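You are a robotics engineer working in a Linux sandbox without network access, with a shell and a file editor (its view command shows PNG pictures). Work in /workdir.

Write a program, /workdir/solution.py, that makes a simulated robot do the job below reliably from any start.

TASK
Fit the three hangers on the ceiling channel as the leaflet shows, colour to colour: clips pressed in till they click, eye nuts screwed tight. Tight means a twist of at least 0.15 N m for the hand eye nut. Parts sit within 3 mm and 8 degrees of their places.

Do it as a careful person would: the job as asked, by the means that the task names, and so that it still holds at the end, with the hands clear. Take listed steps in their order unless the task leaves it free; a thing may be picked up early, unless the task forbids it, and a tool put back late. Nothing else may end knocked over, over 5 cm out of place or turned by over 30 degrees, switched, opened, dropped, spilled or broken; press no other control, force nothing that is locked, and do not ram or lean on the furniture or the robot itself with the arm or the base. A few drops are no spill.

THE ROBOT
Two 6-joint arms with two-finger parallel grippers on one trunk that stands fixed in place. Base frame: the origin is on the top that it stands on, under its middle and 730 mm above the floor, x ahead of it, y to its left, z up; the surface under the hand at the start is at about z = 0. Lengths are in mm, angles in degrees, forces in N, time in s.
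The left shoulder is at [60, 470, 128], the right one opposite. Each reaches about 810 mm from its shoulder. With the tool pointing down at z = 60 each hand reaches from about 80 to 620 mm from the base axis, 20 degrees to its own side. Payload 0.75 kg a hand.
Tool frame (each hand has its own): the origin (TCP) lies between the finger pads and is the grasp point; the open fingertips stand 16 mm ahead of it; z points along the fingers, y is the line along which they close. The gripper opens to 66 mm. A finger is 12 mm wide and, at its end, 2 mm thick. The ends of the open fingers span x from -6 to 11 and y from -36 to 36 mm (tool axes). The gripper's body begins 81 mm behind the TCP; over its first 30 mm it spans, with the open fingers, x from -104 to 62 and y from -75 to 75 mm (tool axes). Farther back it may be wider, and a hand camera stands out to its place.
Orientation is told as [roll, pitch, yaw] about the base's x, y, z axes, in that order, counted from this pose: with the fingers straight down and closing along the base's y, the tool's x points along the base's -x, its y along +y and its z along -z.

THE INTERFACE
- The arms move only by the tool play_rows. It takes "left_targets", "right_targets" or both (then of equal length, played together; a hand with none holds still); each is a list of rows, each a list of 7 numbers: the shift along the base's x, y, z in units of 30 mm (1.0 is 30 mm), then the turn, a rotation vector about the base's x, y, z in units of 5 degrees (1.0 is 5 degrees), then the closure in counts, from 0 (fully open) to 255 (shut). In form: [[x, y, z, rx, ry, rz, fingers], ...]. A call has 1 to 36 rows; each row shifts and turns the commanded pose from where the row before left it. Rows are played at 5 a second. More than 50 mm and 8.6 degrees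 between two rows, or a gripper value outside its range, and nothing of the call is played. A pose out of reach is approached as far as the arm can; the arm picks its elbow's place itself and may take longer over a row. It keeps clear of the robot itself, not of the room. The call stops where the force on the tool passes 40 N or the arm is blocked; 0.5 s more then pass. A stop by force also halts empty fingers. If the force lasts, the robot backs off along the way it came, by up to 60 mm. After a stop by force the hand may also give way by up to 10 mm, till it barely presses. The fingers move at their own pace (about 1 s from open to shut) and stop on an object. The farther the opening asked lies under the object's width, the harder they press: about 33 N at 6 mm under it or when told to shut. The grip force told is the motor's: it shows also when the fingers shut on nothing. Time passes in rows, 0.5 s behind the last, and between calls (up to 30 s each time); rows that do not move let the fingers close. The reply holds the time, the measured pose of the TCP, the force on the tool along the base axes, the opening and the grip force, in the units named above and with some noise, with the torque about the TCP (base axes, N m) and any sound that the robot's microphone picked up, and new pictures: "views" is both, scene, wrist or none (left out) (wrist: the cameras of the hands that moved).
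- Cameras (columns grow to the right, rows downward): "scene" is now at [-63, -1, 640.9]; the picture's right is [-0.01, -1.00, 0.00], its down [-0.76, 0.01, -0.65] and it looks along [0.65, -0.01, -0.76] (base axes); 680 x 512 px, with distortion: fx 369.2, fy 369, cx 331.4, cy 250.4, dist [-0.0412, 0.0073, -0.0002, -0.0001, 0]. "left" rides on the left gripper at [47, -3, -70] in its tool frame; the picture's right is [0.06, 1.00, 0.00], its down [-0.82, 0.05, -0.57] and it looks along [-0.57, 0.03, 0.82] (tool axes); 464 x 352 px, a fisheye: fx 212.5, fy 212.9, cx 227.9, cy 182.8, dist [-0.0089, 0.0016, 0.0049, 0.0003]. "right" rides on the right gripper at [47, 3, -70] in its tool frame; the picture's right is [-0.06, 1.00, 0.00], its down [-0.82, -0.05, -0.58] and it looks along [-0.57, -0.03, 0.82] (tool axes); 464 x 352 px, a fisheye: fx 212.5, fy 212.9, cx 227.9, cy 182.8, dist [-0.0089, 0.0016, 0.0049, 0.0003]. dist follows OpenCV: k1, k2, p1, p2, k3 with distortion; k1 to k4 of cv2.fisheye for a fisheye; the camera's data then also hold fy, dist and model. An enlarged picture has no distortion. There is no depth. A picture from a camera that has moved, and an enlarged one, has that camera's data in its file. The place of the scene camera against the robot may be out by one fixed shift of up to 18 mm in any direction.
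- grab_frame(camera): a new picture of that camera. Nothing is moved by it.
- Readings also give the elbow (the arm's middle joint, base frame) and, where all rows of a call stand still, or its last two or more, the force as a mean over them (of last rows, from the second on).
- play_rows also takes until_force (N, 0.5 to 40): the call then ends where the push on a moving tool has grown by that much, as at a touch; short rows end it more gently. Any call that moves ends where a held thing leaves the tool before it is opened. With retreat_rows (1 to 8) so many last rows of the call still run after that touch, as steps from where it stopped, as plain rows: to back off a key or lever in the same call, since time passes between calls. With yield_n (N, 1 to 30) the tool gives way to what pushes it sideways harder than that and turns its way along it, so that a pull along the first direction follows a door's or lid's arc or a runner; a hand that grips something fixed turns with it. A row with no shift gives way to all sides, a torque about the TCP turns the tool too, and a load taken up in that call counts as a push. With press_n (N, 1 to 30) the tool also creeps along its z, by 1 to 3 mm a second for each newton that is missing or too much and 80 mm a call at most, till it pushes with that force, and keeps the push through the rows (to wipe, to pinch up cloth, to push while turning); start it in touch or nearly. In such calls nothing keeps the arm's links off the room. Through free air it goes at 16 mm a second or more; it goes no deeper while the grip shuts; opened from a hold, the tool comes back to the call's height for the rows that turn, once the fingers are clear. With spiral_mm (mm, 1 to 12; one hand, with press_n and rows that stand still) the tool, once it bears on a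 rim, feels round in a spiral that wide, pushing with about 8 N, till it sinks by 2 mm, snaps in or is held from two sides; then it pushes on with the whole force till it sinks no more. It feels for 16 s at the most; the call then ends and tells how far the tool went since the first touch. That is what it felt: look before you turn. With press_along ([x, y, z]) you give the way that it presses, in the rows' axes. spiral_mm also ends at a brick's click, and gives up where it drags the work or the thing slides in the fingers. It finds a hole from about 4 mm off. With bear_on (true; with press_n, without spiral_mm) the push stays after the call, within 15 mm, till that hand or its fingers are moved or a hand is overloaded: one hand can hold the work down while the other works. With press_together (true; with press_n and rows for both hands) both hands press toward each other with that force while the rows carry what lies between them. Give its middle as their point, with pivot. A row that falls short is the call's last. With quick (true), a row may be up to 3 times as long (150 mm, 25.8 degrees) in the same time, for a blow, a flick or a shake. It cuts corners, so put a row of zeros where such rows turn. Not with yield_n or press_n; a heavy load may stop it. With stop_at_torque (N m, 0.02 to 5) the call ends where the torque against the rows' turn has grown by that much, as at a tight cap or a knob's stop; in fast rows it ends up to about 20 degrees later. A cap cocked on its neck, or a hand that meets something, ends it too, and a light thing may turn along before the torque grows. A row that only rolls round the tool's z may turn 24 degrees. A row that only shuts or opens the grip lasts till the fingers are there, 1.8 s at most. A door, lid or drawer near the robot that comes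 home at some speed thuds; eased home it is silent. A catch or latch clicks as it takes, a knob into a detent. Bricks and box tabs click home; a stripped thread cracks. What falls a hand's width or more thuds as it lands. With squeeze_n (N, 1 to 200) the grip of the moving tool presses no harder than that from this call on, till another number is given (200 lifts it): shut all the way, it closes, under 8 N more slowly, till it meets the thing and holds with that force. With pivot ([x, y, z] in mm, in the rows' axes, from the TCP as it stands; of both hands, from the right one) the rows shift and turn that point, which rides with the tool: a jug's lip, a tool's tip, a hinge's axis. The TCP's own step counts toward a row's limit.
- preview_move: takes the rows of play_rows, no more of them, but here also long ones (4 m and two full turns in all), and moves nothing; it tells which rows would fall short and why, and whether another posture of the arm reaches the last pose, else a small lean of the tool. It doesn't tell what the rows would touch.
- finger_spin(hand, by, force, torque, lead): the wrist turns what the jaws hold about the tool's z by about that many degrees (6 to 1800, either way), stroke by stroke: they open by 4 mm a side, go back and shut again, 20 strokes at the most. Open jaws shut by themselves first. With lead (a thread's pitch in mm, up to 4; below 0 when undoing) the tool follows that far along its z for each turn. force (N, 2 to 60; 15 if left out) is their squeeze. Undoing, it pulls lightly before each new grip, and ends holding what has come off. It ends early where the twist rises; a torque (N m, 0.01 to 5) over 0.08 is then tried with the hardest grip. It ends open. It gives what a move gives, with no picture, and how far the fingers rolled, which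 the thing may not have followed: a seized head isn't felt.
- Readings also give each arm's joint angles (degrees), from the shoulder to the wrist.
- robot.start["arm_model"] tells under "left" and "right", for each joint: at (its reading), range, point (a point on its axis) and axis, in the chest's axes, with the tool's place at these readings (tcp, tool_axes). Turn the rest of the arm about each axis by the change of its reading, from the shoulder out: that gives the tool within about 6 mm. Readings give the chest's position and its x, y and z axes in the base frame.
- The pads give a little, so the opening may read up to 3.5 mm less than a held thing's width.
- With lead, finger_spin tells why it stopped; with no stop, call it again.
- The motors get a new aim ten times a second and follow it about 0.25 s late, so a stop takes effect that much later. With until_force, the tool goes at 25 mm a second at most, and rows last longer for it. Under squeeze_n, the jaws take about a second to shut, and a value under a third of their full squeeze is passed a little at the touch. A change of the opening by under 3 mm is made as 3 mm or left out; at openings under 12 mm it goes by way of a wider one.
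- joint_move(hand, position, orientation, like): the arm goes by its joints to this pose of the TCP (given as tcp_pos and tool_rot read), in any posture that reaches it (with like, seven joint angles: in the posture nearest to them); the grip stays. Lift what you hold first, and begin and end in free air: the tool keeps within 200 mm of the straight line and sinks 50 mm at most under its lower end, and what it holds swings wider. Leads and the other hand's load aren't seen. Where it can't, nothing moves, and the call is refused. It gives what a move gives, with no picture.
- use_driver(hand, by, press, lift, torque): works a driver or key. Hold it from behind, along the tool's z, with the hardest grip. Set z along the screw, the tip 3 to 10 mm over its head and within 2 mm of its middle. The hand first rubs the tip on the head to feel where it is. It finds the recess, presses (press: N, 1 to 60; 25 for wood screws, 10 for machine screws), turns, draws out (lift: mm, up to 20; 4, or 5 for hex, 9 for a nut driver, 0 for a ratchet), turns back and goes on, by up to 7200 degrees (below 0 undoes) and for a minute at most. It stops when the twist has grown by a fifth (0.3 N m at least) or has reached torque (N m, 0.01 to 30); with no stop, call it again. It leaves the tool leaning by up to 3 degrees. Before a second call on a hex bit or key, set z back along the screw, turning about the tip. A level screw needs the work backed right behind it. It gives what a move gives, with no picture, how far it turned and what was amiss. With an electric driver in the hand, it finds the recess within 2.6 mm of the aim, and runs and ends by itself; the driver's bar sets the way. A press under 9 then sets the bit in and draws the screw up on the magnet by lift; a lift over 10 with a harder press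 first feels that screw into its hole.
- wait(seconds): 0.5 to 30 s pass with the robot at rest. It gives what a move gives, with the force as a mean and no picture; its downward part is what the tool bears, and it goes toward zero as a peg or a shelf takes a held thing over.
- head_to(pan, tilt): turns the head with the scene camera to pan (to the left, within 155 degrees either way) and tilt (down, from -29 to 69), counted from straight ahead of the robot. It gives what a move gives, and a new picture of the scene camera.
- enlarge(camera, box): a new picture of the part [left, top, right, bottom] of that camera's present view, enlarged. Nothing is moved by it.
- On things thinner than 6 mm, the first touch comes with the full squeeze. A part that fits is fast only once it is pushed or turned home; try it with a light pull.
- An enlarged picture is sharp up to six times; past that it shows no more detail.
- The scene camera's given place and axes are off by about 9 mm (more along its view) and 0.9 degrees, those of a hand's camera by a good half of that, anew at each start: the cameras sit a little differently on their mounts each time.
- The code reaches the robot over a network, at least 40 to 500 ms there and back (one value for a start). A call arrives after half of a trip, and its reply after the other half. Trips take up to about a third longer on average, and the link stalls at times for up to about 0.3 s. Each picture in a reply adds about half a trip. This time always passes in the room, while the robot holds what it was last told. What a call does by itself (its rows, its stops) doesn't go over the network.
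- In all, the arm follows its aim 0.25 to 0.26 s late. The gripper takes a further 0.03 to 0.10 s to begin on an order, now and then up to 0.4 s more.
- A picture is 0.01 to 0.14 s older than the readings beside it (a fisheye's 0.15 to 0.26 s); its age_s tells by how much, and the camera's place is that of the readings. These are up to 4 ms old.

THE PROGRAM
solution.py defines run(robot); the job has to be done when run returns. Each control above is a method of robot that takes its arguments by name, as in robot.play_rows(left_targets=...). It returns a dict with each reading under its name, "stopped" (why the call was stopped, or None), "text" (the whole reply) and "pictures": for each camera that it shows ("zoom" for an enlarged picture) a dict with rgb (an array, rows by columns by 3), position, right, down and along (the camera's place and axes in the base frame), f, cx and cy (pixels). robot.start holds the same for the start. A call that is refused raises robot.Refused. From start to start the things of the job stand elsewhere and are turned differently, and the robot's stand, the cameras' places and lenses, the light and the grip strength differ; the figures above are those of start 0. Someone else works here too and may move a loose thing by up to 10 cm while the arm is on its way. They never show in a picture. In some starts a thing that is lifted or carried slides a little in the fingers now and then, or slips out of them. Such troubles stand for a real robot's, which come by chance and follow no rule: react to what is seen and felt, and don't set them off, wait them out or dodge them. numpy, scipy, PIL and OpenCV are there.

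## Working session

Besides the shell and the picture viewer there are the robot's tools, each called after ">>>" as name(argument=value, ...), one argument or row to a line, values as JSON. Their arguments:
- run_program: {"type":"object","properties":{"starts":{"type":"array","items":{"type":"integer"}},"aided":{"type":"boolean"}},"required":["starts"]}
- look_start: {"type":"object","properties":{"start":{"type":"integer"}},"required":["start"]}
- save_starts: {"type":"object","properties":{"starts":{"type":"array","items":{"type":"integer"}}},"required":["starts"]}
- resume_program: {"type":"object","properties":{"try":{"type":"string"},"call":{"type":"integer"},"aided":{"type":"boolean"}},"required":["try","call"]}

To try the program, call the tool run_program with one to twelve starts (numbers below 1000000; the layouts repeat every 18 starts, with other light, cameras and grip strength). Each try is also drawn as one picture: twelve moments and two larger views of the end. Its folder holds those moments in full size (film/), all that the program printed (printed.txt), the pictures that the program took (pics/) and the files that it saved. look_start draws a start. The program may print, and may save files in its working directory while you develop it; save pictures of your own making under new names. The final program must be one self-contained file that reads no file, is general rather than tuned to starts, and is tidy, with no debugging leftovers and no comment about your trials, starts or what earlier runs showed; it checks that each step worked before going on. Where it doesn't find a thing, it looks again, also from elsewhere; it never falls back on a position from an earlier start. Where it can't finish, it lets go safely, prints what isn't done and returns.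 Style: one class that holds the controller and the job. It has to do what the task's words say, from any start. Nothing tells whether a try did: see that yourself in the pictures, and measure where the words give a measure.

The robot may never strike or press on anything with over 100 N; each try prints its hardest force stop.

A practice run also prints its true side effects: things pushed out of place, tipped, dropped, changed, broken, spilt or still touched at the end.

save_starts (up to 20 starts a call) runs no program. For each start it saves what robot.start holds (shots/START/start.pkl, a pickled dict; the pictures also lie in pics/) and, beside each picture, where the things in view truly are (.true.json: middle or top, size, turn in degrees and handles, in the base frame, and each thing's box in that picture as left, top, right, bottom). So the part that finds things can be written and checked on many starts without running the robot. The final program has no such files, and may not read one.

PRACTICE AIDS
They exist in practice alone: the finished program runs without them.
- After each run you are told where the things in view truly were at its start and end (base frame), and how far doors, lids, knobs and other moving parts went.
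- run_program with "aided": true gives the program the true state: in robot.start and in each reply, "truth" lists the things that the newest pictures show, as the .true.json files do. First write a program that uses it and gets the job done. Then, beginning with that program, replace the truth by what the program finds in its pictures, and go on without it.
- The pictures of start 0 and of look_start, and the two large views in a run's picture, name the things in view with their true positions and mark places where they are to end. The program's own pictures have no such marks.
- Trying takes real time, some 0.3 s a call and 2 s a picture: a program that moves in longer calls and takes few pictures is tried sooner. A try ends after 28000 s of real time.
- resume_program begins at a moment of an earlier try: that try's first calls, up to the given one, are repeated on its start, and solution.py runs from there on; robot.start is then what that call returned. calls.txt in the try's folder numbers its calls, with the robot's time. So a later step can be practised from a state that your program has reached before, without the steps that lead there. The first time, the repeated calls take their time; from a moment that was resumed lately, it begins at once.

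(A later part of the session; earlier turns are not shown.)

```bash
cd /workdir; cat src/d_room.py; sed -n 1,330p src/e_robot.py
```

```text
# ---------------------------------------------------------------- keeping clear of things

FULL_OPENING = 66.0
FINGER = ((16, 3, 2), (2, 7, 10), (-36, 12, 36), (-75, 17, 36))  # at each z: half its width, and its thickness
GRIPPER = [block((-24, -75, -111), (24, 75, -72)), block((-112, -25, -138), (-60, 25, -92)),
           block((-60, -20, -125), (24, 20, -95)), block((24, -9, -100), (60, 9, -62)),
           block((-25, -25, -225), (25, 25, -111))]
TABLE = [block((-2000, -2000, -100), (2000, 2000, 0))]
ARM_FOOT, MAST = [rod(105, 0, 25), rod(75, 0, 170)], [rod(60, 0, 700)]
LEAFLET = [block((0, -215, 0), (200, 215, 290))]
# These are given in the board's frame.
BOARD = [block(np.r_[-BOARD_HALF, 0], np.r_[BOARD_HALF, BOARD_TOP])]
CHANNEL = [block((CHANNEL_X + side * x0, y0, BOARD_TOP), (CHANNEL_X + side * x1, y1, top)) for side in (-1, 1)
           for x0, x1, y0, y1, top in ((17.8, 22.5, -180, 180, 33), (0, 22.5, -180, 180, 16.2), (0, 22.5, 180, 191, 30),
                                       (0, 22.5, -191, -180, 30), (22.5, 32, -165, -135, 27), (22.5, 32, -15, 15, 27),
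                                       (22.5, 32, 135, 165, 27))]
PEGS = [block((x - 2.5, y - 2.5, 15), (x + 2.5, y + 2.5, 27)) for x, y in ((51, -242), (-8.5, -332.5), (-79, -252))]


def finger_pieces(opening):
    return [np.array([(x * half, side * (opening / 2 + y * thick), z) for x in (-1, 1) for y in (0, 1) for z, half, thick in cuts])
            for side in (-1, 1) for cuts in zip(FINGER, FINGER[1:])]


def skin(piece, spacing):
    """Points over the faces of a piece with eight corners."""
    corners = piece.reshape(2, 2, 2, 3)
    shares = [np.linspace(0, 1, int(norm(np.diff(corners, axis=i)).max() / spacing) + 2) for i in range(3)]
    points = np.einsum("ia,jb,kc,abcd->ijkd", *[np.c_[1 - share, share] for share in shares], corners)
    inner = np.zeros(points.shape[:3], bool)
    inner[1:-1, 1:-1, 1:-1] = True
    return points[~inner]


@lru_cache(maxsize=None)
def hand_points(opening):
    """Points over the gripper, and the room that each of them needs."""
    points = np.vstack([skin(piece, 5 if piece[:, 2].min() > -40 else 10) for piece in finger_pieces(opening)]
                       + [skin(solid.pieces[0], 14) for solid in GRIPPER])
    return points, np.clip(0.06 * (16 - points[:, 2]), 0, 8)


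def finger_mask(view, tool, opening):
    mask = np.zeros(view.size[::-1], np.uint8)
    for piece in finger_pieces(opening):
        pixels = np.clip(project(view, carry(tool, skin(piece, 10))), -5000, 5000)
        cv2.fillConvexPoly(mask, cv2.convexHull(pixels.astype(np.int32)), 255)
    return grow(mask, int(view.focal[0] / 60)).astype(np.uint8)


def arm_points(hand, joints, opening):
    """Points over the gripper and along the forearm, and the room that each of them needs."""
    links, (points, needs) = link_poses(hand, joints), hand_points(int(opening))
    forearm = np.linspace(links[2][:3, 3], links[4][:3, 3], 8)
    return np.vstack([carry(links[-1], points), forearm]), np.r_[needs, [45] * len(forearm)]


def obstacle(shape, place=np.eye(4), room=2.0):
    corners = carry(place, corners_of(shape))
    return Record(shape=shape, into=inverse(place), room=room, low=corners.min(0), high=corners.max(0))


def clearance(obstacles, points, needs=0.0, most=30.0):
    """By how much points keep farther from the obstacles than they need."""
    needs, least = np.broadcast_to(needs, len(points)), most
    low, high = (points - needs[:, None]).min(0), (points + needs[:, None]).max(0)
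    for each in obstacles:
        reach = max(least, 0) + each.room
        if (each.low < high + reach).all() and (each.high > low - reach).all():
            near = (np.maximum(each.low - points, points - each.high).max(1) < needs + reach).nonzero()[0]
            if len(near):
                distances = distance_to(each.shape, carry(each.into, points[near])) - needs[near]
                least = min(least, distances.min() - each.room)
    return least


def joint_margin(joints):
    return -np.inf if joints is None else np.minimum(joints - JOINT_LOW, JOINT_HIGH - joints).min()


def backed(tool, distance):
    return shifted(tool, -distance * tool[:3, 2])


def raised(hand, joints, height, pull):
    """The joint angles with the wrist lifted and drawn in, and the tool turned as little as may be."""
    tool = shifted(forward(hand, joints), height * EZ)
    for drawn in range(pull, 400, 10):
        found = backward(hand, shifted(tool, turn(EZ, joints[0]) @ EX * -drawn))
        if found is not None and found[2] > min(JOINT_LOW[2] + 8, joints[2] - 0.1):
            if np.abs(found - joints)[[3, 5]].max() > 25:
                found[3:] = joints[3:]
            return np.clip(found, JOINT_LOW, JOINT_HIGH)
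    return joints


# ---------------------------------------------------------------- ways to hold the parts

def hold(spin, lean, height, depth, width, gap, flip=0, cost=0.0):
    """A grasp in a part's frame. The jaws close across its axis, and the tool leans on it about that line.

    The tool's z crosses the axis at the height, by depth ahead of the TCP. The fingers come in with a gap a side."""
    rotation = turn(EZ, spin) @ turn(EY, -lean) @ DOWN @ turn(EZ, flip)
    return Record(tool=pose(rotation, height * EZ - depth * rotation[:, 2]), width=width, opening=width + 2 * gap,
                  cost=cost + 0.4 * max(9 - gap, 0))


def fitting_holds(part):
    """The grasps from above in which a standing part can be fitted."""
    if tilt_of(part.place) > 12:
        return []
    if part.kind == "clip":
        return [hold(spin, 0, 18, 6, 40, gap) for gap in (9, 5) for spin in (90, 270)]
    if part.kind == "damper":
        return [hold(spin, 0, 20, 9, 30, gap) for gap in (10, 5) for spin in range(0, 360, 20)]
    return [hold(spin, 0, 65, 2, 6, 12) for spin in (0, 180)]


def moving_holds(part):
    """The grasps in which a part can be stood up or carried elsewhere. Of each list of values the first is the best."""
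    standing, level = tilt_of(part.place) < 30, heading(-part.place[2, :3])
    if part.kind == "nut" and standing:
        spins, leans, heights, depths = (0, 180), (0, 25), (65,), (2,)
    elif part.kind == "nut":
        spins, leans, heights, depths = (level,), (62, 56, 68, 50, 80, 97, 112), (37, 42, 31, 26), (7, 9, 10.5, 11.5, 12.5)
    elif standing:
        spins, leans, heights, depths = range(0, 360, 90 if part.kind == "clip" else 30), (0, 20, 40), (18,), (6,)
    else:
        spins = (90 * round(level / 90),) if part.kind == "clip" else (level,)
        leans, heights, depths = (45, 52, 38, 60, 70, 81, 96, 110), (15,), (6, 12, 17)
    holds = []
    for spin, flip, gap in product(spins, (0, 180), (10, 5)):
        width = {"clip": 40 if spin % 180 else 38, "damper": 30, "nut": 6}[part.kind]
        for values in product(*map(enumerate, (leans, heights, depths))):
            ranks, (lean, height, depth) = zip(*values)
            holds.append(hold(spin, lean, height, depth, width, gap, flip, 0.6 * sum(ranks)))
    return holds


def stands_up(grasp):
    """Whether the gripper keeps off the ground when the part in this grasp stands."""
    points, needs = hand_points(int(grasp.opening))
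    return (carry(grasp.tool, points)[:, 2] - needs).min() > 1


def set_on(kind, rotation, spot):
    """The place of a part that is turned so and touches the ground with its middle over a spot."""
    corners, middle = corners_of(SHAPES[kind]) @ rotation.T, rotation @ middle_of(SHAPES[kind])
    return pose(rotation, spot - np.r_[middle[:2], corners[:, 2].min()])


def centre_of(part):
    return carry(part.place, middle_of(SHAPES[part.kind]))


# ---------------------------------------------------------------- the controller and the job

SLACK = np.array([0.28, 0.5, 0.35, 0.12, 0.06, 0.2])  # how far a moving joint trails its command
COMPLIANCE = 0.21  # degrees per N m
SIDE = {"left": 1, "right": -1}
ASIDE = 30.0
SQUEEZE = {"clip": 200, "damper": 9, "nut": 200}
STAND_OFF, HOVER = 45.0, 40.0  # how far from a part the hand looks at it, and how high a held part waits over its place
# Where the right hand looks at the texture to learn its errors: x, y, z, yaw, and lean about its own x and y.
LESSONS = ((250, -380, 210, 0, 0, 0), (290, -260, 190, 70, 20, 0), (230, -160, 180, 150, 0, 15),
           (250, -120, 170, 40, -20, -30), (210, -200, 170, -50, -25, 0), (290, -330, 160, -110, 0, -20),
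           (330, -300, 160, -10, 30, -35))


def eased(length, pace):
    """The distances after each row of a move that speeds up to pace and slows down again."""
    count = 1
    while True:
        rows = np.arange(count)
        speeds = np.minimum(pace, np.minimum(0.2 * (rows + 1), 0.04 * (count - rows) ** 1.6))
        if speeds.sum() >= length:
            return np.cumsum(speeds) * length / speeds.sum()
        count += 1


class Setback(Exception):
    """A step did not work out."""


class HangerFitter:
    def __init__(self, robot):
        self.robot, self.reading = robot, robot.start
        self.arms = {}
        for hand in HANDS:
            arm = self.arms[hand] = Record(joints=None, strain=np.zeros(6), tension=np.zeros(6), closure=0, errors=np.zeros(21),
                                           sightings=[], held=None, zero=np.zeros(3))
            self.take_reading(hand)
            arm.lens = make_view(robot.start["pictures"][hand])
            arm.mount = inverse(forward(hand, arm.joints)) @ arm.lens.told
        self.scene = make_view(robot.start["pictures"]["scene"])
        self.board = self.chart = None
        self.parts, self.seats, self.cloth, self.working = [], {}, [], None
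        self.floor = [obstacle(TABLE, room=0.4)]
        self.fixtures = [obstacle(MAST, pose(position=(-60, 0, 0)))] + [
            obstacle(ARM_FOOT, pose(position=SHOULDER[hand] * [1, 1, 0])) for hand in HANDS]

    # ------------------------------------------------------------ readings and moves

    def call(self, name, **arguments):
        reply = getattr(self.robot, name)(**arguments)
        if "right_tcp_pos" in reply:
            self.reading = reply
            for hand in HANDS:
                self.take_reading(hand)
        return reply

    def take_reading(self, hand):
        """Updates the joints, which the tool's pose tells more finely than their own readings."""
        arm, reading = self.arms[hand], self.reading
        rotation = Rotation.from_euler("xyz", reading[hand + "_tool_rot"], degrees=True).as_matrix() @ DOWN
        coarse = np.delete(reading[hand + "_joint angles"], 2) * ([-1, 1, 1, -1, 1, -1] if hand == "left" else 1)
        fine = backward(hand, pose(rotation, reading[hand + "_tcp_pos"]))
        joints = fine if fine is not None and np.abs(fine - coarse).max() < 1.5 else coarse
        if arm.joints is not None:
            arm.strain = arm.strain - (joints - arm.joints)
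        arm.joints = joints

    def tool(self, hand):
        return true_tool(hand, self.arms[hand].errors, self.arms[hand].joints)

    def opening(self, hand):
        return self.reading[hand + "_grip_width"]

    def send(self, hand, commands, **options):
        """Plays commanded joint angles as rows, and gives the last reply."""
        arm = self.arms[hand]
        for first in range(0, len(commands), 36):
            part = commands[first:first + 36]
            poses = [forward(hand, q) for q in [arm.joints + arm.strain] + list(part)]
            rows = [(gap(a, b) / [30, 30, 30, 5, 5, 5]).tolist() + [arm.closure] for a, b in zip(poses, poses[1:])]
            arm.strain = part[-1] - arm.joints
            reply = self.call("play_rows", **{hand + "_targets": rows}, **options)
            if reply["stopped"]:
                arm.strain = np.zeros(6)
                self.log("STOPPED", reply["stopped"], reply[hand + "_force"], reply[hand + "_moment"])
                break
        return reply

    def follow(self, hand, path, pace=0.8, rest=1, **options):
        """Eases through joint angles, leading each joint by its slack in the way that it goes."""
        arm = self.arms[hand]
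        path, arm.strain = np.vstack([arm.joints, path]), arm.tension
        dense, leads = [path[0]], [arm.tension]
        for a, b in zip(path, path[1:]):
            count = int(np.abs(b - a).max() / 4) + 1
            dense += [a + (b - a) * (i + 1) / count for i in range(count)]
            share = np.clip((b - a) / 0.06, -1, 1)
            leads += [SLACK * share + leads[-1] * (1 - np.abs(share)) * 0.5] * count
        poses = [forward(hand, q) for q in dense]
        steps = np.array([gap(a, b) for a, b in zip(poses, poses[1:])])
        sizes = np.max([norm(steps[:, :3]) / 40, norm(steps[:, 3:]) / 6.5, np.abs(np.diff(dense, axis=0)).max(1) / 12], 0)
        lengths = np.r_[0, np.cumsum(sizes + 1e-6)]
        times = eased(lengths[-1], pace)
        wanted = np.array([np.interp(times, lengths, column) for column in np.transpose(dense)]).T
        commands = wanted + np.array(leads)[np.searchsorted(lengths, times - 1e-9)]
        reply = self.send(hand, np.vstack([commands] + [commands[-1]] * rest), **options)
        moved = (np.abs(arm.joints - path[0]) > 0.12) & (np.abs(path[-1] - path[-2]) > 0.06)
        arm.tension = np.where(moved, leads[-1], np.clip(arm.strain, -SLACK, SLACK))
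        return reply

    def correct(self, hand, goal, tip, weights):
        """One short step of a frame that rides on the tool toward a pose, by the easy wrist joints as far as they do."""
        arm, at = self.arms[hand], self.tool(hand) @ tip
        error = gap(at, goal) * weights
        slopes = np.array([gap(at, true_tool(hand, arm.errors, arm.joints + 0.1 * e) @ tip) * 10 * weights
                           for e in np.eye(6)]).T
        choices = []
        for moving in np.ndindex(2, 2, 2):
            step = np.linalg.lstsq(slopes * (moving + (1, 1, 1)), error, rcond=1e-4)[0]
            choices.append((norm(slopes @ step - error) ** 2 + 0.5 * sum(moving), step))
        step, before = min(choices, key=lambda choice: choice[0])[1], arm.joints
        lead = np.where(np.abs(step) > 1e-6, SLACK * np.clip(step / 0.08, -1, 1), 0.5 * arm.tension)
        droop = arm.strain - arm.tension
        rows = int(np.abs(step).max() / 0.8) + 1
        reply = self.send(hand, np.linspace(before + arm.strain, before + step + droop + lead, rows + 1)[1:])
        moved = (arm.joints - before) * np.sign(step) > 0.1
        arm.tension = np.where(moved, lead, np.clip(arm.strain - droop, -0.8 * SLACK, 0.8 * SLACK))
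        return reply

    def settle(self, hand, goal, tip=np.eye(4), within=0.5, height=1.0, lean=1.0, tries=14):
        """Corrects the pose of a frame that rides on the tool till it is within so many mm and degrees."""
        weights = 1 / np.array([within, within, height, lean, lean, lean])
        for count in range(tries):
            error = gap(self.tool(hand) @ tip, goal) * weights
            if max(norm(error[:2]), abs(error[2]), norm(error[3:])) < 1:
                break
            self.log("     ", error / weights, self.arms[hand].strain, self.arms[hand].tension)
            self.correct(hand, goal, tip, weights)
        self.log("  settled", count, gap(self.tool(hand) @ tip, goal))

    def joints_at(self, hand, tool):
        joints = joints_for(hand, self.arms[hand].errors, tool)
        if joints is None:
            raise Setback("a place is out of reach")
        return joints

    def line(self, hand, goal, spacing=15.0, **options):
        """Moves the tool straight to a true pose."""
        start = self.tool(hand)
        step = gap(start, goal)
        count = int(max(norm(step[:3]) / spacing, norm(step[3:]) / (spacing / 2.5))) + 1
        path = [self.joints_at(hand, nudged(start, step * (i + 1) / count)) for i in range(count)]
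        return self.follow(hand, path, **options)

    def grip(self, hand, opening, **options):
        arm = self.arms[hand]
        arm.closure = int(round(255 * (1 - np.clip(opening / FULL_OPENING, 0, 1))))
        return self.send(hand, [arm.joints + arm.strain] * 2, **options)

    # ------------------------------------------------------------ planning

    def things(self, but=None):
        loose = [obstacle(SHAPES[part.kind], part.place) for part in self.parts if part is not but]
        return self.fixtures + self.cloth + loose

    def moving_points(self, hand, joints):
        """The points of an arm and of what it holds, and the room that they need."""
        arm = self.arms[hand]
        points, needs = arm_points(hand, joints + arm.errors[3:9], self.opening(hand))
        points = points + arm.errors[:3]
        if arm.held:
            load = carry(true_tool(hand, arm.errors, joints) @ arm.held.grip, corners_of(SHAPES[arm.held.kind]))
            points, needs = np.vstack([points, load]), np.r_[needs, np.zeros(len(load))]
        return points, needs

    def travel(self, hand, goal):
        """Moves the tool to a pose on the lowest way that keeps well clear of everything."""
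        arm = self.arms[hand]
        start, end = arm.joints, self.joints_at(hand, goal)
        things = self.floor + self.things(but=arm.held)
        far = norm(gap(self.tool(hand), goal)[:3]) > 90 or np.abs(end - start).max() > 60

        def between(a, b, spacing):
            return np.linspace(a, b, int(np.abs(b - a) @ [1, 1, 1, 0.4, 0.4, 0.25] / spacing) + 2)

        def room(*path):
            return min(clearance(things, *self.moving_points(hand, q))
                       for a, b in zip(path, path[1:]) for q in between(a, b, 2.5))

        middle = between(start, end, 10)
        lows = np.array([self.moving_points(hand, q)[0][:, 2].min() for q in middle])
        ends, ways = [min(room(q, q), 20) - 2 for q in (start, end)], []
        for height, pull in ((0, 0), (68, 0), (92, 0), (125, 20), (170, 60), (230, 100), (280, 180))[far * (2 - bool(arm.held)):]:
            lifts = np.maximum(np.linspace(lows[0], lows[-1], len(lows)), height) - lows
            path = [raised(hand, q, lift, pull) for q, lift in zip(middle, lifts)]
            spare = min(room(start, path[0]) - ends[0], room(path[-1], end) - ends[1], room(*path) - (18 if far else min(ends)))
            ways.append((spare, path + [end]))
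            if spare >= 0:
                break
        spare, path = max(ways, key=lambda way: way[0])
        self.log("  travel", hand, len(ways), round(spare, 1), np.round(ends, 1), end)
        if spare < -14:
            raise Setback("there is no free way")
        stopped = self.follow(hand, path)["stopped"]
        if stopped:
            raise Setback(stopped)

    def ranked(self, choices, things, keep=0.004, sink=0.0):
        """The choices of hand, hold and place that leave the hand room to come and go, the best first."""
        for choice in choices:
            arm = self.arms[choice.hand]
            choice.tool = choice.place @ choice.hold.tool
            choice.joints = joints_for(choice.hand, arm.errors, choice.tool)
            choice.cost += choice.hold.cost + 0.15 * max(20 - joint_margin(choice.joints), 0)
            if np.isfinite(choice.cost):
                choice.cost += keep * np.abs(choice.joints - arm.joints).sum()
        waiting, good = sorted((c for c in choices if joint_margin(c.joints) > 1), key=lambda c: -c.cost), []
        while waiting or good:
            good.sort(key=lambda c: -c.cost)
            if good and (not waiting or good[-1].cost <= waiting[-1].cost):
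                yield good.pop()
                continue
            choice = waiting.pop()
            room = self.room_for(choice, things, sink)
            if room > -1.5:
                choice.cost += 0.8 * max(5 - room, 0)
                good.append(choice)

    def room_for(self, choice, things, sink):
        hand, errors, least = choice.hand, self.arms[choice.hand].errors, np.inf
        for tool in [backed(choice.tool, d) for d in (0, 12, 27, STAND_OFF)] + [shifted(choice.tool, HOVER * EZ)]:
            joints = joints_for(hand, errors, tool)
            if joint_margin(joints) < 1 or np.abs(joints - choice.joints).max() > 45:
                return -np.inf
            points, needs = arm_points(hand, joints + errors[3:9], choice.hold.opening)
            points = points + (tool - forward(hand, joints + errors[3:9]))[:3, 3]
            if least < -1.5 or clearance(self.floor, points - sink * EZ, needs, 1) < 0:
                return -np.inf
            least = min(least, clearance(things, points, needs, 6))
        return least

    def fitted(self, colour):
        return [part for kind in SHAPES for part in self.parts if (part.kind, part.on) == (kind, colour)]

    def target(self, kind, colour):
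        """Where a part is to end on the hanger of a colour."""
        below = self.fitted(colour)
        return (below[0].place if below else self.seats[colour]) @ pose(position=STACK[kind] * EZ)

    def reaches_down(self, hand, point):
        tool = pointing_down(point, heading(point - SHOULDER[hand]))
        return joint_margin(joints_for(hand, self.arms[hand].errors, tool)) > 6

    def free_spots(self, part, colour, things):
        """Flat, free spots from which a hand can take a part to its hanger, each with its cost."""
        target, up = self.target(part.kind, colour)[:3, 3], (GRIP_HEIGHT[part.kind] + STAND_OFF) * EZ
        hands = [hand for hand in HANDS if self.reaches_down(hand, target + up)]
        spots = []
        for spot in carry(self.board, grid(np.arange(-238, 110, 28), np.arange(-385, 386, 35), 0)).reshape(-1, 3):
            spot[2] = ground(self.board, spot)
            room, way = clearance(things, spot[None] + 12 * EZ, most=55), norm(spot - centre_of(part))
            reach = min((norm(spot - SHOULDER[h]) for h in hands if self.reaches_down(h, spot + up)), default=None)
            if reach and abs(beyond_board(self.board, spot)) > 32 and room > 34 and way > 40:
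                spots.append(((way + norm(spot - target)) / 150 + max(reach - 500, 0) / 60 + 0.1 * (55 - room), spot))
        return sorted(spots, key=lambda each: each[0])[:24]

    def plan(self, part, colour, keep=0.004, things=None):
        """How to take a part, and where to: to its hanger, or else stood up on a free spot, or else laid on one."""
        things, looks_ahead = things or self.things(but=part), things is not None
        target, spins = self.target(part.kind, colour), [turn(EZ, yaw) for yaw in range(0, 360, 30)]
        sink = np.clip(clearance(self.floor, carry(part.place, corners_of(SHAPES[part.kind]))) + 0.4, -4, 2)

        def stages():
            yield fitting_holds(part), [(0, target @ pose(spin)) for spin in spins[::6 if part.kind == "clip" else 1]]
            spots, holds = self.free_spots(part, colour, things), moving_holds(part)
            for rotation, usable in ((np.eye(3), list(filter(stands_up, holds))), (part.place[:3, :3], holds)):
                yield usable, [(cost, set_on(part.kind, spin @ rotation, spot)) for cost, spot in spots for spin in spins]

        for stage, (holds, places) in enumerate(islice(stages(), 2 if looks_ahead else 3)):
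            picks = [Record(hand=hand, hold=grasp, place=part.place, cost=0) for hand in HANDS for grasp in holds]
            for pick in islice(self.ranked(picks, things, keep, sink), 40 if stage == 0 else 12):
                drops = [Record(hand=pick.hand, hold=pick.hold, place=place, cost=cost) for cost, place in places]
                for drop in islice(self.ranked(drops, things), 30):
                    if stage < 2 or self.plan(Record(kind=part.kind, place=drop.place), colour, things=things):
                        self.log("plan", part.kind, colour, "stage", stage, pick.hand, "%.1f %.1f" % (pick.cost, drop.cost), pick.joints, drop.joints, drop.place[:3, 3])
                        return Record(hand=pick.hand, hold=pick.hold, tool=pick.tool, goal=drop.place, final=stage == 0)
        return None

    # ------------------------------------------------------------ looking

    def enlarge(self, camera, box):
        return make_view(self.call("enlarge", camera=camera, box=[int(x) for x in box])["pictures"]["zoom"])

    def scene_tiles(self, region, zoom):
        """Enlarged pictures of the scene camera that together show the points of a region."""
        pixels = np.clip(project(self.scene, region), 0, self.scene.size)
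        size, low, high = self.scene.size / zoom, pixels.min(0), pixels.max(0)
        counts = np.maximum(np.ceil((high - low - size) / (0.88 * size)), 0).astype(int) + 1
        corners = [np.linspace(a, b - s, n) if n > 1 else [(a + b - s) / 2]
                   for a, b, s, n in zip(low, high, size, counts)]
        views = []
        for corner in grid(*corners, 0).reshape(-1, 3)[:, :2]:
            corner = np.clip(corner, 0, self.scene.size - size)
            if (np.abs(pixels - corner - size / 2) <= size / 2).all(1).any():
                views.append(self.enlarge("scene", np.r_[corner, corner + size]))
                views[-1].pose = self.scene.pose
        return views

    def scene_views(self, board):
        region = carry(board, grid(np.linspace(-280, 215, 9), np.linspace(-500, 540, 15), 0)).reshape(-1, 3)
        return self.scene_tiles(region, 1000 / self.scene.focal[0])

    def survey(self):
        """Finds the board and the marks, corrects the scene camera by the board and maps the texture on and round it."""
        for pan, tilt in ((-8, 56), (10, 50), (-28, 50), (-8, 66)):
            self.scene = make_view(self.call("head_to", pan=pan, tilt=tilt)["pictures"]["scene"])
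            board, clearness = find_board([self.scene])
            views = self.scene_views(board) if clearness > 0.3 else None
            if views and camera_from_board(views, board) > 0.75:
                self.seats = find_seats(views, board)
                if len(self.seats) == len(COLOURS):
                    break
        else:
            raise Setback("the channel with its three marks is not to be seen")
        self.scene.pose, self.board, self.chart = views[0].pose, board, make_map(views, board)
        self.floor.append(obstacle(BOARD, board, 0.4))
        self.fixtures += [obstacle(CHANNEL, board), obstacle(PEGS, board, 1.5),
                          obstacle(LEAFLET, find_leaflet(self.scene, board), 4)]
```

```bash
cd /workdir; sed -n 331,630p src/e_robot.py; cat work/dev.py work/lib.py; cat solution.py
```

```text
        self.scan(views)

    def screens(self, parts):
        """The known things that are not to be taken for a loose part in a picture."""
        feet = [([rod(105, 0, 150)], pose(position=SHOULDER[hand] * [1, 1, 0]), None) for hand in HANDS]
        marks = [(SEAT[:1], seat, colour) for colour, seat in self.seats.items()]
        return [(CHANNEL, self.board, None)] + feet + marks + [(SHAPES[p.kind], p.place, p.colour) for p in parts]

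    def missing(self, parts):
        wanted = [(kind, None if kind == "nut" else colour) for kind in SHAPES for colour in COLOURS]
        for part in parts:
            wanted.remove((part.kind, part.colour))
        return wanted

    def scan(self, views):
        """Finds the loose parts and the cloth anew."""
        fitted = [part for part in self.parts if part.on]
        self.parts = fitted + find_parts(views, self.board, self.missing(fitted), self.screens(fitted))
        self.cloth = [obstacle(shape) for shape in find_cloth(views, self.board, self.screens(self.parts))]
        self.log("scan", [(p.kind, p.colour, centre_of(p).round().tolist(), round(tilt_of(p.place)), round(p.fit, 2)) for p in self.parts if not p.on])

    def camera(self, hand):
        arm = self.arms[hand]
        return self.tool(hand) @ true_mount(arm.mount, arm.errors)

    def hand_view(self, hand, box=None):
        if box is None:
            view = make_view(self.call("grab_frame", camera=hand)["pictures"][hand])
        else:
            view = self.enlarge(hand, box)
        view.pose = self.camera(hand)
        view.hidden = finger_mask(view, self.tool(hand), self.opening(hand))
        return view

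    def sight(self, hand):
        """Finds the hand camera's true pose from the texture, and learns the arm's errors from it."""
        arm, view = self.arms[hand], self.hand_view(hand)
        expected = view.pose
        spread = locate_camera(self.chart, view, lost=len(arm.sightings) < 4)
        if spread is not None:
            weight = np.linalg.cholesky(np.linalg.inv(spread + SIGHTING_NOISE)).T
            arm.sightings.append(Record(joints=arm.joints, torques=gravity_torques(hand, arm.joints),
                                        camera=view.pose, weight=weight))
            arm.errors = fit_errors(hand, arm.mount, arm.sightings, arm.errors)
            self.log("sight", hand, gap(expected, view.pose), gap(self.camera(hand), view.pose))
        view.pose = self.camera(hand)
        return spread is not None

    def close_view(self, hand, points, margin=8.0):
        """An enlarged picture of the hand camera that shows points and so many mm round them."""
        lens = self.arms[hand].lens
        lens.pose = self.camera(hand)
        pixels = project(lens, points)
        low, high = pixels.min(0), pixels.max(0)
        half = (high - low).max() / 2 + margin * lens.focal[0] / norm(points - lens.pose[:3, 3]).min()
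        half = np.clip(half, 40, 130)
        middle = np.clip((low + high) / 2, half, lens.size - half)
        return self.hand_view(hand, np.r_[middle - half, middle + half])

    def inspect(self, hand, part):
        """Finds a part's place anew from near by."""
        self.sight(hand)
        view = self.close_view(hand, carry(part.place, corners_of(SHAPES[part.kind])), 18)
        others = self.screens([other for other in self.parts if other is not part])
        found = best_part([view] + part.views, close_up([view], centre_of(part)), part.kind, part.colour, self.board, others, part.place)
        self.log("inspect", part.kind, centre_of(found) - centre_of(part), "tilt %.1f fit %.2f edges %.2f" % (tilt_of(found.place), found.fit, found.edges), view=view, shapes=[(SHAPES[part.kind], found.place)])
        if found.fit < 0.36:
            raise Setback(f"the {part.kind} is no longer where it was seen")
        part.place = found.place

    def measure_grip(self, hand):
        """Finds how the held part sits between the fingers; tells whether it was found."""
        part, tool = self.arms[hand].held, self.tool(hand)
        shape = SHAPES[part.kind]
        view = self.close_view(hand, carry(tool @ part.grip, corners_of(shape)), 10)
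        view.pose = inverse(tool) @ view.pose
        grip, share = find_grip(shape, part.grip, view)
        self.log("grip", part.kind, gap(part.grip, grip), "%.2f" % share, view=view, shapes=[(shape, grip), (shape[:0], part.grip)][:1], prior=part.grip)
        if share > 0.45:
            part.grip = grip
        return share > 0.45

    # ------------------------------------------------------------ handling

    def park(self, hand):
        self.travel(hand, pointing_down((270, 540 * SIDE[hand], 280)))

    def learn(self, hand):
        """Looks at the texture from several poses, which tells where the hand truly is."""
        mirror = np.array([1, -SIDE[hand], 1])
        for x, y, z, yaw, roll, pitch in LESSONS:
            yaw, roll = yaw * mirror[1], roll * mirror[1]
            self.travel(hand, pose(turn(EZ, yaw) @ turn((roll, pitch, 0)) @ DOWN, mirror * (x, y, z)))
            self.sight(hand)
        if len(self.arms[hand].sightings) < 4:
            raise Setback(f"the {hand} hand's camera does not find its place")

    def use(self, hand):
        """Makes a hand the working one, with the other out of its way."""
        if self.working != hand:
            if self.working:
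                self.park(self.working)
            self.working = hand
            if len(self.arms[hand].sightings) < 4:
                self.learn(hand)

    def approach(self, part, colour):
        """Brings a hand before a part, and gives the plan that still holds when it has looked from there."""
        plan = self.plan(part, colour)
        for _ in range(4):
            if plan is None:
                raise Setback(f"a {part.kind} lies where no hand can take it")
            hand, ready = plan.hand, backed(plan.tool, STAND_OFF)
            self.use(hand)
            self.grip(hand, plan.hold.opening)
            self.travel(hand, ready)
            self.inspect(hand, part)
            plan = self.plan(part, colour, keep=0.1)
            if plan and plan.hand == hand:
                step = gap(ready, backed(plan.tool, STAND_OFF))
                if norm(step[:3]) < 14 and norm(step[3:]) < 14:
                    return plan
        raise Setback(f"the {part.kind} does not show in one place")

    def pick(self, part, plan):
        hand, arm = plan.hand, self.arms[plan.hand]
        self.grip(hand, plan.hold.opening)
        self.line(hand, backed(plan.tool, 26))
        self.settle(hand, backed(plan.tool, 26), within=1.5, height=3, lean=2, tries=3)
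        self.line(hand, backed(plan.tool, 3), pace=0.3)
        self.settle(hand, plan.tool, within=0.7, height=0.7, lean=1.2, tries=7)
        part.grip = inverse(plan.hold.tool)
        part.grip[[0, 2], 3] += carry(inverse(self.tool(hand)), plan.tool[:3, 3])[[0, 2]]
        self.grip(hand, 0, squeeze_n=SQUEEZE[part.kind])
        self.log("closed", self.opening(hand), self.reading[hand + "_grasp_force"], gap(self.tool(hand), plan.tool))
        arm.held, part.width = part, plan.hold.width
        self.check_hold(hand)
        self.line(hand, shifted(self.tool(hand), HOVER * EZ), pace=0.4)
        self.check_hold(hand)

    def check_hold(self, hand):
        part = self.arms[hand].held
        if not -4.5 < self.opening(hand) - part.width < 2.5:
            raise Setback(f"the {part.kind} is not between the fingers as it should be")

    def bring(self, hand, place):
        """Carries the held part to a place in the air, and measures how it is held there."""
        part = self.arms[hand].held
        self.travel(hand, place @ inverse(part.grip))
        self.check_hold(hand)
        self.sight(hand)
        self.measure_grip(hand)

    def height_over(self, hand, goal):
        return (self.tool(hand) @ self.arms[hand].held.grip)[2, 3] - goal[2, 3]

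    def force(self, hand):
        return self.reading[hand + "_force"] - self.arms[hand].zero

    def lower(self, hand, goal, until, within=0.5):
        """Lowers the held part over a place in short steps, to a height over it or till it touches down."""
        arm, weights = self.arms[hand], 1 / np.array([within, within, 1, 1, 1, 1])
        free, last = [], np.inf
        for _ in range(50):
            error = gap(goal, self.tool(hand) @ arm.held.grip)
            if last - error[2] > 1:
                free.append(self.reading[hand + "_force"])
                arm.zero = np.clip(np.median(free, 0), -1.5, 1.5)
            self.log("  lower", error, self.reading[hand + "_force"], arm.strain, self.reading.get("heard") or "")
            if error[2] < until + 0.3 or (self.force(hand)[2] > 3.5 and last - error[2] < 0.5):
                break
            last, step = error[2], 2.0 if norm(error[:2]) < 2 * within else 0.6
            if self.correct(hand, shifted(goal, (error[2] - step) * EZ), arm.held.grip, weights)["stopped"]:
                break

    def bearing(self, hand, force):
        """The strain of the joints at which the tool bears straight down with about that force."""
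        arm = self.arms[hand]
        links, change = link_poses(hand, arm.joints), (self.force(hand) - force * EZ) * [0.5, 0.5, 1]
        torques = [np.cross(links[-1][:3, 3] - link[:3, 3], change) @ link[:3, :3] @ axis / 1000
                   for link, axis in zip(links, AXES)]
        return arm.strain + COMPLIANCE * np.array(torques)

    def press(self, hand, force):
        arm = self.arms[hand]
        reply = self.send(hand, arm.joints + np.linspace(arm.strain, self.bearing(hand, force), 3)[1:])
        self.log("  press", force, self.tool(hand)[:3, 3], reply[hand + "_force"], reply.get("heard") or "")
        return reply

    def spin(self, hand, to, rate, **options):
        """Turns the tool about its own z, till the last joint reads so many degrees."""
        arm = self.arms[hand]
        command, by = arm.joints + arm.strain, to - arm.joints[5]
        turns = np.linspace(0, by, int(abs(by) / rate) + 2)[1:]
        return self.send(hand, command + turns[:, None] * np.eye(6)[5], **options)

    def release(self, hand, opening):
        arm = self.arms[hand]
        part, arm.held = arm.held, None
        part.place, part.views = self.tool(hand) @ part.grip, []
        self.grip(hand, opening)
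        self.line(hand, backed(self.tool(hand), STAND_OFF), pace=0.3)

    def set_down(self, part, plan):
        hand = plan.hand
        self.bring(hand, shifted(plan.goal, HOVER * EZ))
        self.line(hand, shifted(plan.goal, 9 * EZ) @ inverse(part.grip), pace=0.4)
        self.lower(hand, plan.goal, -5, within=1.5)
        self.press(hand, 0)
        self.release(hand, plan.hold.opening)
        part.place = shifted(part.place, (plan.goal[2, 3] - part.place[2, 3]) * EZ)

    # ------------------------------------------------------------ fitting

    def aim(self, hand, goal, colour):
        """Measures the held part and its place from beside it, and sets it just over that place; gives the place."""
        part, below = self.arms[hand].held, self.fitted(colour)
        entry, aside = ENTRY[part.kind] * EZ, -ASIDE * (goal @ inverse(part.grip))[:3, 0]
        self.bring(hand, shifted(goal, entry + 22 * EZ + aside))
        if below:
            shape, place = hanger_shape(len(below)), below[0].place
        else:
            shape, place = SEAT, self.seats[colour]
        view = self.close_view(hand, carry(place, corners_of(shape[:1] if not below else shape)), 8 if below else 16)
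        held = [(SHAPES[part.kind], self.tool(hand) @ part.grip)]
        found, share = fit_edges(shape, place, [view], np.array([3, 3, 1 if below else 0.15, 0.2, 0.2, 1]), (3, 2, 1.2, 0.8, 0.5), held)
        self.log("aim", gap(place, found), round(share, 2), view=view, shapes=[(shape, found)])
        goal = found @ inverse(place) @ goal
        for height in (14, 6):
            self.line(hand, shifted(goal, entry + height * EZ) @ inverse(part.grip), pace=0.4)
        self.settle(hand, shifted(goal, entry + 4 * EZ), part.grip, 0.5, 1.5, 0.6)
        return goal

    def enter(self, hand, goal, colour, depth):
        """Lowers the held part till it is so deep on its hanger, feeling round where it bears on a rim."""
        part, goal = self.arms[hand].held, self.aim(hand, goal, colour)
        entry = ENTRY[part.kind]
        for offset in np.vstack([np.zeros(3), circle(4), 1.8 * circle(8)]):
            trial = shifted(goal, self.tool(hand)[:3, :3] @ offset)
            if offset.any():
                self.press(hand, 0)
                self.settle(hand, shifted(trial, (self.height_over(hand, goal) + 3) * EZ), part.grip, 0.5, 1.5, 0.8)
            self.lower(hand, trial, 0.5)
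            if self.height_over(hand, goal) < entry - depth:
                return goal
        raise Setback(f"the {part.kind} does not go on")

    def fit_clip(self, hand, goal, colour):
        goal = self.enter(hand, goal, colour, 13.5)
        for force in range(8, 37, 4):
            if self.press(hand, force).get("heard"):
                self.press(hand, min(force + 3, 36))
                break
        self.log("left", self.height_over(hand, goal))
        self.press(hand, 0)

    def fit_damper(self, hand, goal, colour):
        goal = self.enter(hand, goal, colour, 5)
        for force in (4, 8, 12, 16):
            self.press(hand, force)
            self.log("left", self.height_over(hand, goal))
        self.press(hand, 0)

    # ------------------------------------------------------------ the job

    def find(self, kind, colour):
        """The loose part that is to go on the hanger of a colour next."""
        loose = [part for part in self.parts if part.kind == kind and part.colour in (colour, None) and not part.on]
        if not loose:
            raise Setback(f"no {kind} for the {colour} hanger is to be seen")
        return min(loose, key=lambda part: tilt_of(part.place) // 45 * 1000 + norm(centre_of(part) - self.seats[colour][:3, 3]))

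    def recover(self):
        """Lets go of what is held, draws back and looks at everything again."""
        hand = self.working
        if hand:
            self.arms[hand].held = None
            self.park(hand)
        self.scan(self.scene_views(self.board))

    def fit(self, kind, colour):
        for _ in range(10):
            try:
                part = self.find(kind, colour)
                plan = self.approach(part, colour)
                self.pick(part, plan)
                if plan.final:
                    return part, plan
                self.set_down(part, plan)
            except Setback as setback:
                print(f"{colour} {kind}: {setback}; looking again")
                self.recover()
        raise Setback(f"the {colour} {kind} could not be fitted")

    def log(self, *a, **k):
        pass
import sys,os; sys.path.insert(0,'/workdir/work')
from fitdims import *
class Dev(HangerFitter):
    ncall=0; npic=0; out=open('log.txt','a')
    def call(self,name,**a):
        self.ncall+=1
        return super().call(name,**a)
    def log(self,*a,view=None,shapes=(),**more):
        tag=''
        if view is not None:
            self.npic+=1; im=view.rgb.copy()
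            for sh,pl in shapes: overlay(sh,pl,view,im)
            tag='o%03d'%self.npic; cv2.imwrite(tag+'.jpg',im[...,::-1])
            pickle.dump((pack(view),shapes,more),open(tag+'.pkl','wb'))
        print('%4d %6.1f'%(self.ncall,self.reading['t']),' '.join(str(x) for x in a).replace('np.float64',''),tag,flush=True,file=self.out)
    def save(self,name):
        d={k:v for k,v in vars(self).items() if k not in('robot','reading')}
        pickle.dump(d,open(f'ck_{name}.pkl','wb')); print('CHECKPOINT',name,self.ncall)
    @classmethod
    def restore(cls,robot,path):
        s=cls.__new__(cls); vars(s).update(pickle.load(open('/workdir/runs/'+path,'rb'))); s.robot=robot; s.reading=robot.start
        return s
import glob, pickle, json, time
_src=''.join(open(f).read() for f in sorted(glob.glob('/workdir/src/*.py')))
open('/tmp/_all.py','w').write(_src)
exec(compile(_src,'/tmp/_all.py','exec'))
np.set_printoptions(precision=2,suppress=True,linewidth=220)
def load(path):
    j=json.load(open(path[:-4]+'.json')); j['rgb']=cv2.imread(path)[...,::-1].copy(); return make_view(j)
def pack(v): return dict(vars(v),smooth=None)
def unpack(d):
    v=Record(**d); v.smooth=cv2.GaussianBlur(v.rgb.astype(np.float32),(0,0),0.9); return v
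import sys; sys.path.insert(0,'/workdir/work')
from dev import *
def run(robot):
    s=Dev.restore(robot,'017_start0/ck_nut.pkl'); p=s.plan_; h=p.hand; arm=s.arms[h]; part=arm.held; arm.zero=np.zeros(3)
    j6=s.joints_at(h,p.goal@inverse(part.grip))[5]
    goal=s.enter(h,p.goal@pose(turn(EZ,j6+160)),'green',1)
    s.goal_=goal; s.save('on')
    s.log('on',view=s.hand_view(h,(150,10,310,170)))
    s.press(h,4)
    for to in range(-120,161,40):
        r=s.spin(h,to,20,stop_at_torque=0.2)
        s.log('spin',to,arm.joints[5],gap(goal,s.tool(h)@part.grip)[:3],r[h+'_force'],r[h+'_moment'],arm.strain,s.opening(h),r.get('heard'))
        s.press(h,4)
    s.save('turned')
    for f in (0,-3,-5): s.press(h,f)
    s.log('on',view=s.hand_view(h,(150,10,310,170)))
```

View /workdir/work/a.png

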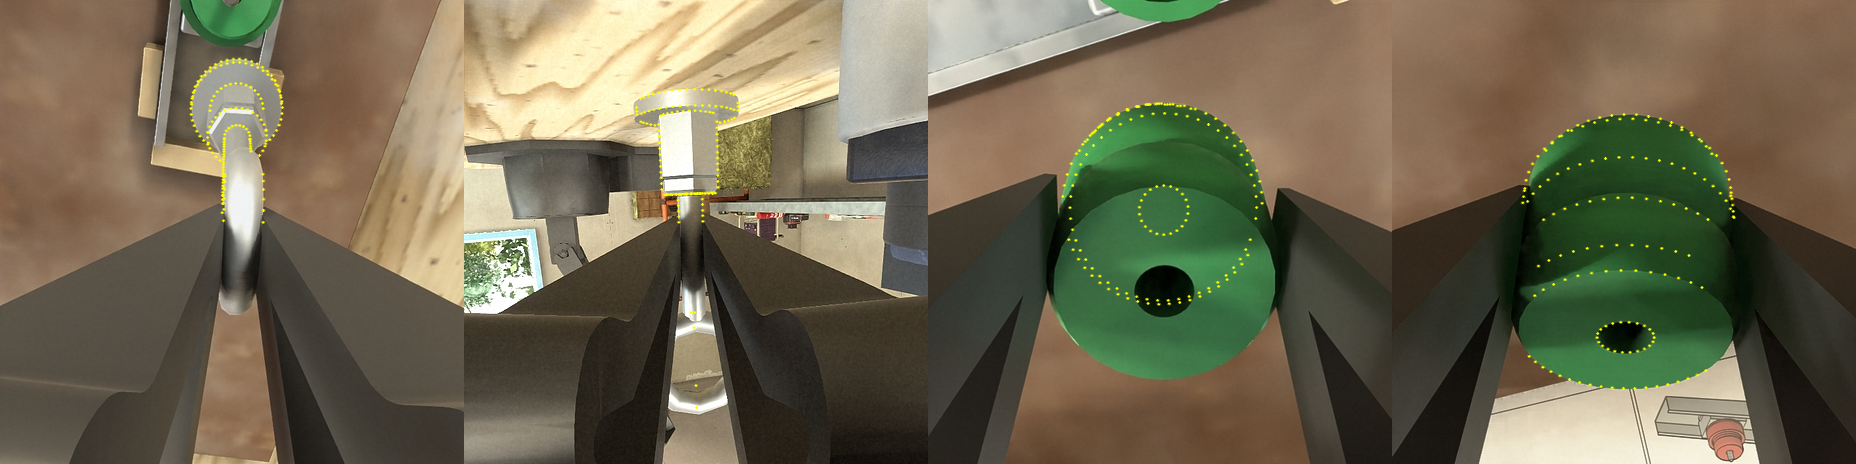

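```bash
cd /workdir; ls runs | tail -8; ls runs/017_start0 | head -60; cat runs/017_start0/printed.txt | tail -20; cat work/t_grip.py; cat work/ov.py
```

```text
012_start8
013_start0
014_start0
015_start0
016_start0
017_start0
018_start0
019_start0
calls.txt
ck_damper.pkl
ck_nut.pkl
film
film.png
log.txt
o004.jpg
o004.pkl
o005.jpg
o005.pkl
o006.jpg
o006.pkl
o007.jpg
o007.pkl
o008.jpg
o008.pkl
o009.jpg
o009.pkl
o010.jpg
o010.pkl
o011.jpg
o011.pkl
o012.jpg
o012.pkl
o013.jpg
o013.pkl
o014.jpg
o014.pkl
o015.jpg
o015.pkl
o016.jpg
o016.pkl
pics
printed.txt
solution.py
CHECKPOINT damper 171
CHECKPOINT nut 256
from fitdims import *
ims=[]
for f,k in (('019_start0/o017','nut'),('017_start0/o015','nut'),('017_start0/o009','damper'),('017_start0/o007','damper')):
    v,sh,*_=pickle.load(open(f'/workdir/runs/{f}.pkl','rb')); v=unpack(v); g=sh[0][1]
    if k=='damper': g=pose(turn(EY,7),(3,0,7))@g
    t=time.time(); r,s=find_grip(SHAPES[k],g,v); print(f,gap(sh[0][1],r),s,time.time()-t)
    ims.append(overlay(SHAPES[k],r,v))
show(ims,4)
import sys,glob,cv2,numpy as np
d=sys.argv[1]; fs=[f'/workdir/runs/{d}/o{int(i):03d}.jpg' for i in sys.argv[2:]] or sorted(glob.glob(f'/workdir/runs/{d}/o*.jpg'))
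ims=[]
for f in fs:
    im=cv2.imread(f); n=464 if len(fs)<=6 else 380 if len(fs)<=12 else 260
    im=cv2.resize(im,(n,n),interpolation=cv2.INTER_AREA); cv2.putText(im,f[-7:-4],(4,16),0,.55,(0,0,255),2); ims.append(im)
c=min(len(ims),3 if len(ims)<=6 else 4 if len(ims)<=12 else 6)
while len(ims)%c: ims.append(0*ims[0])
cv2.imwrite('/workdir/work/a.png',np.vstack([np.hstack(ims[i:i+c]) for i in range(0,len(ims),c)]))
```

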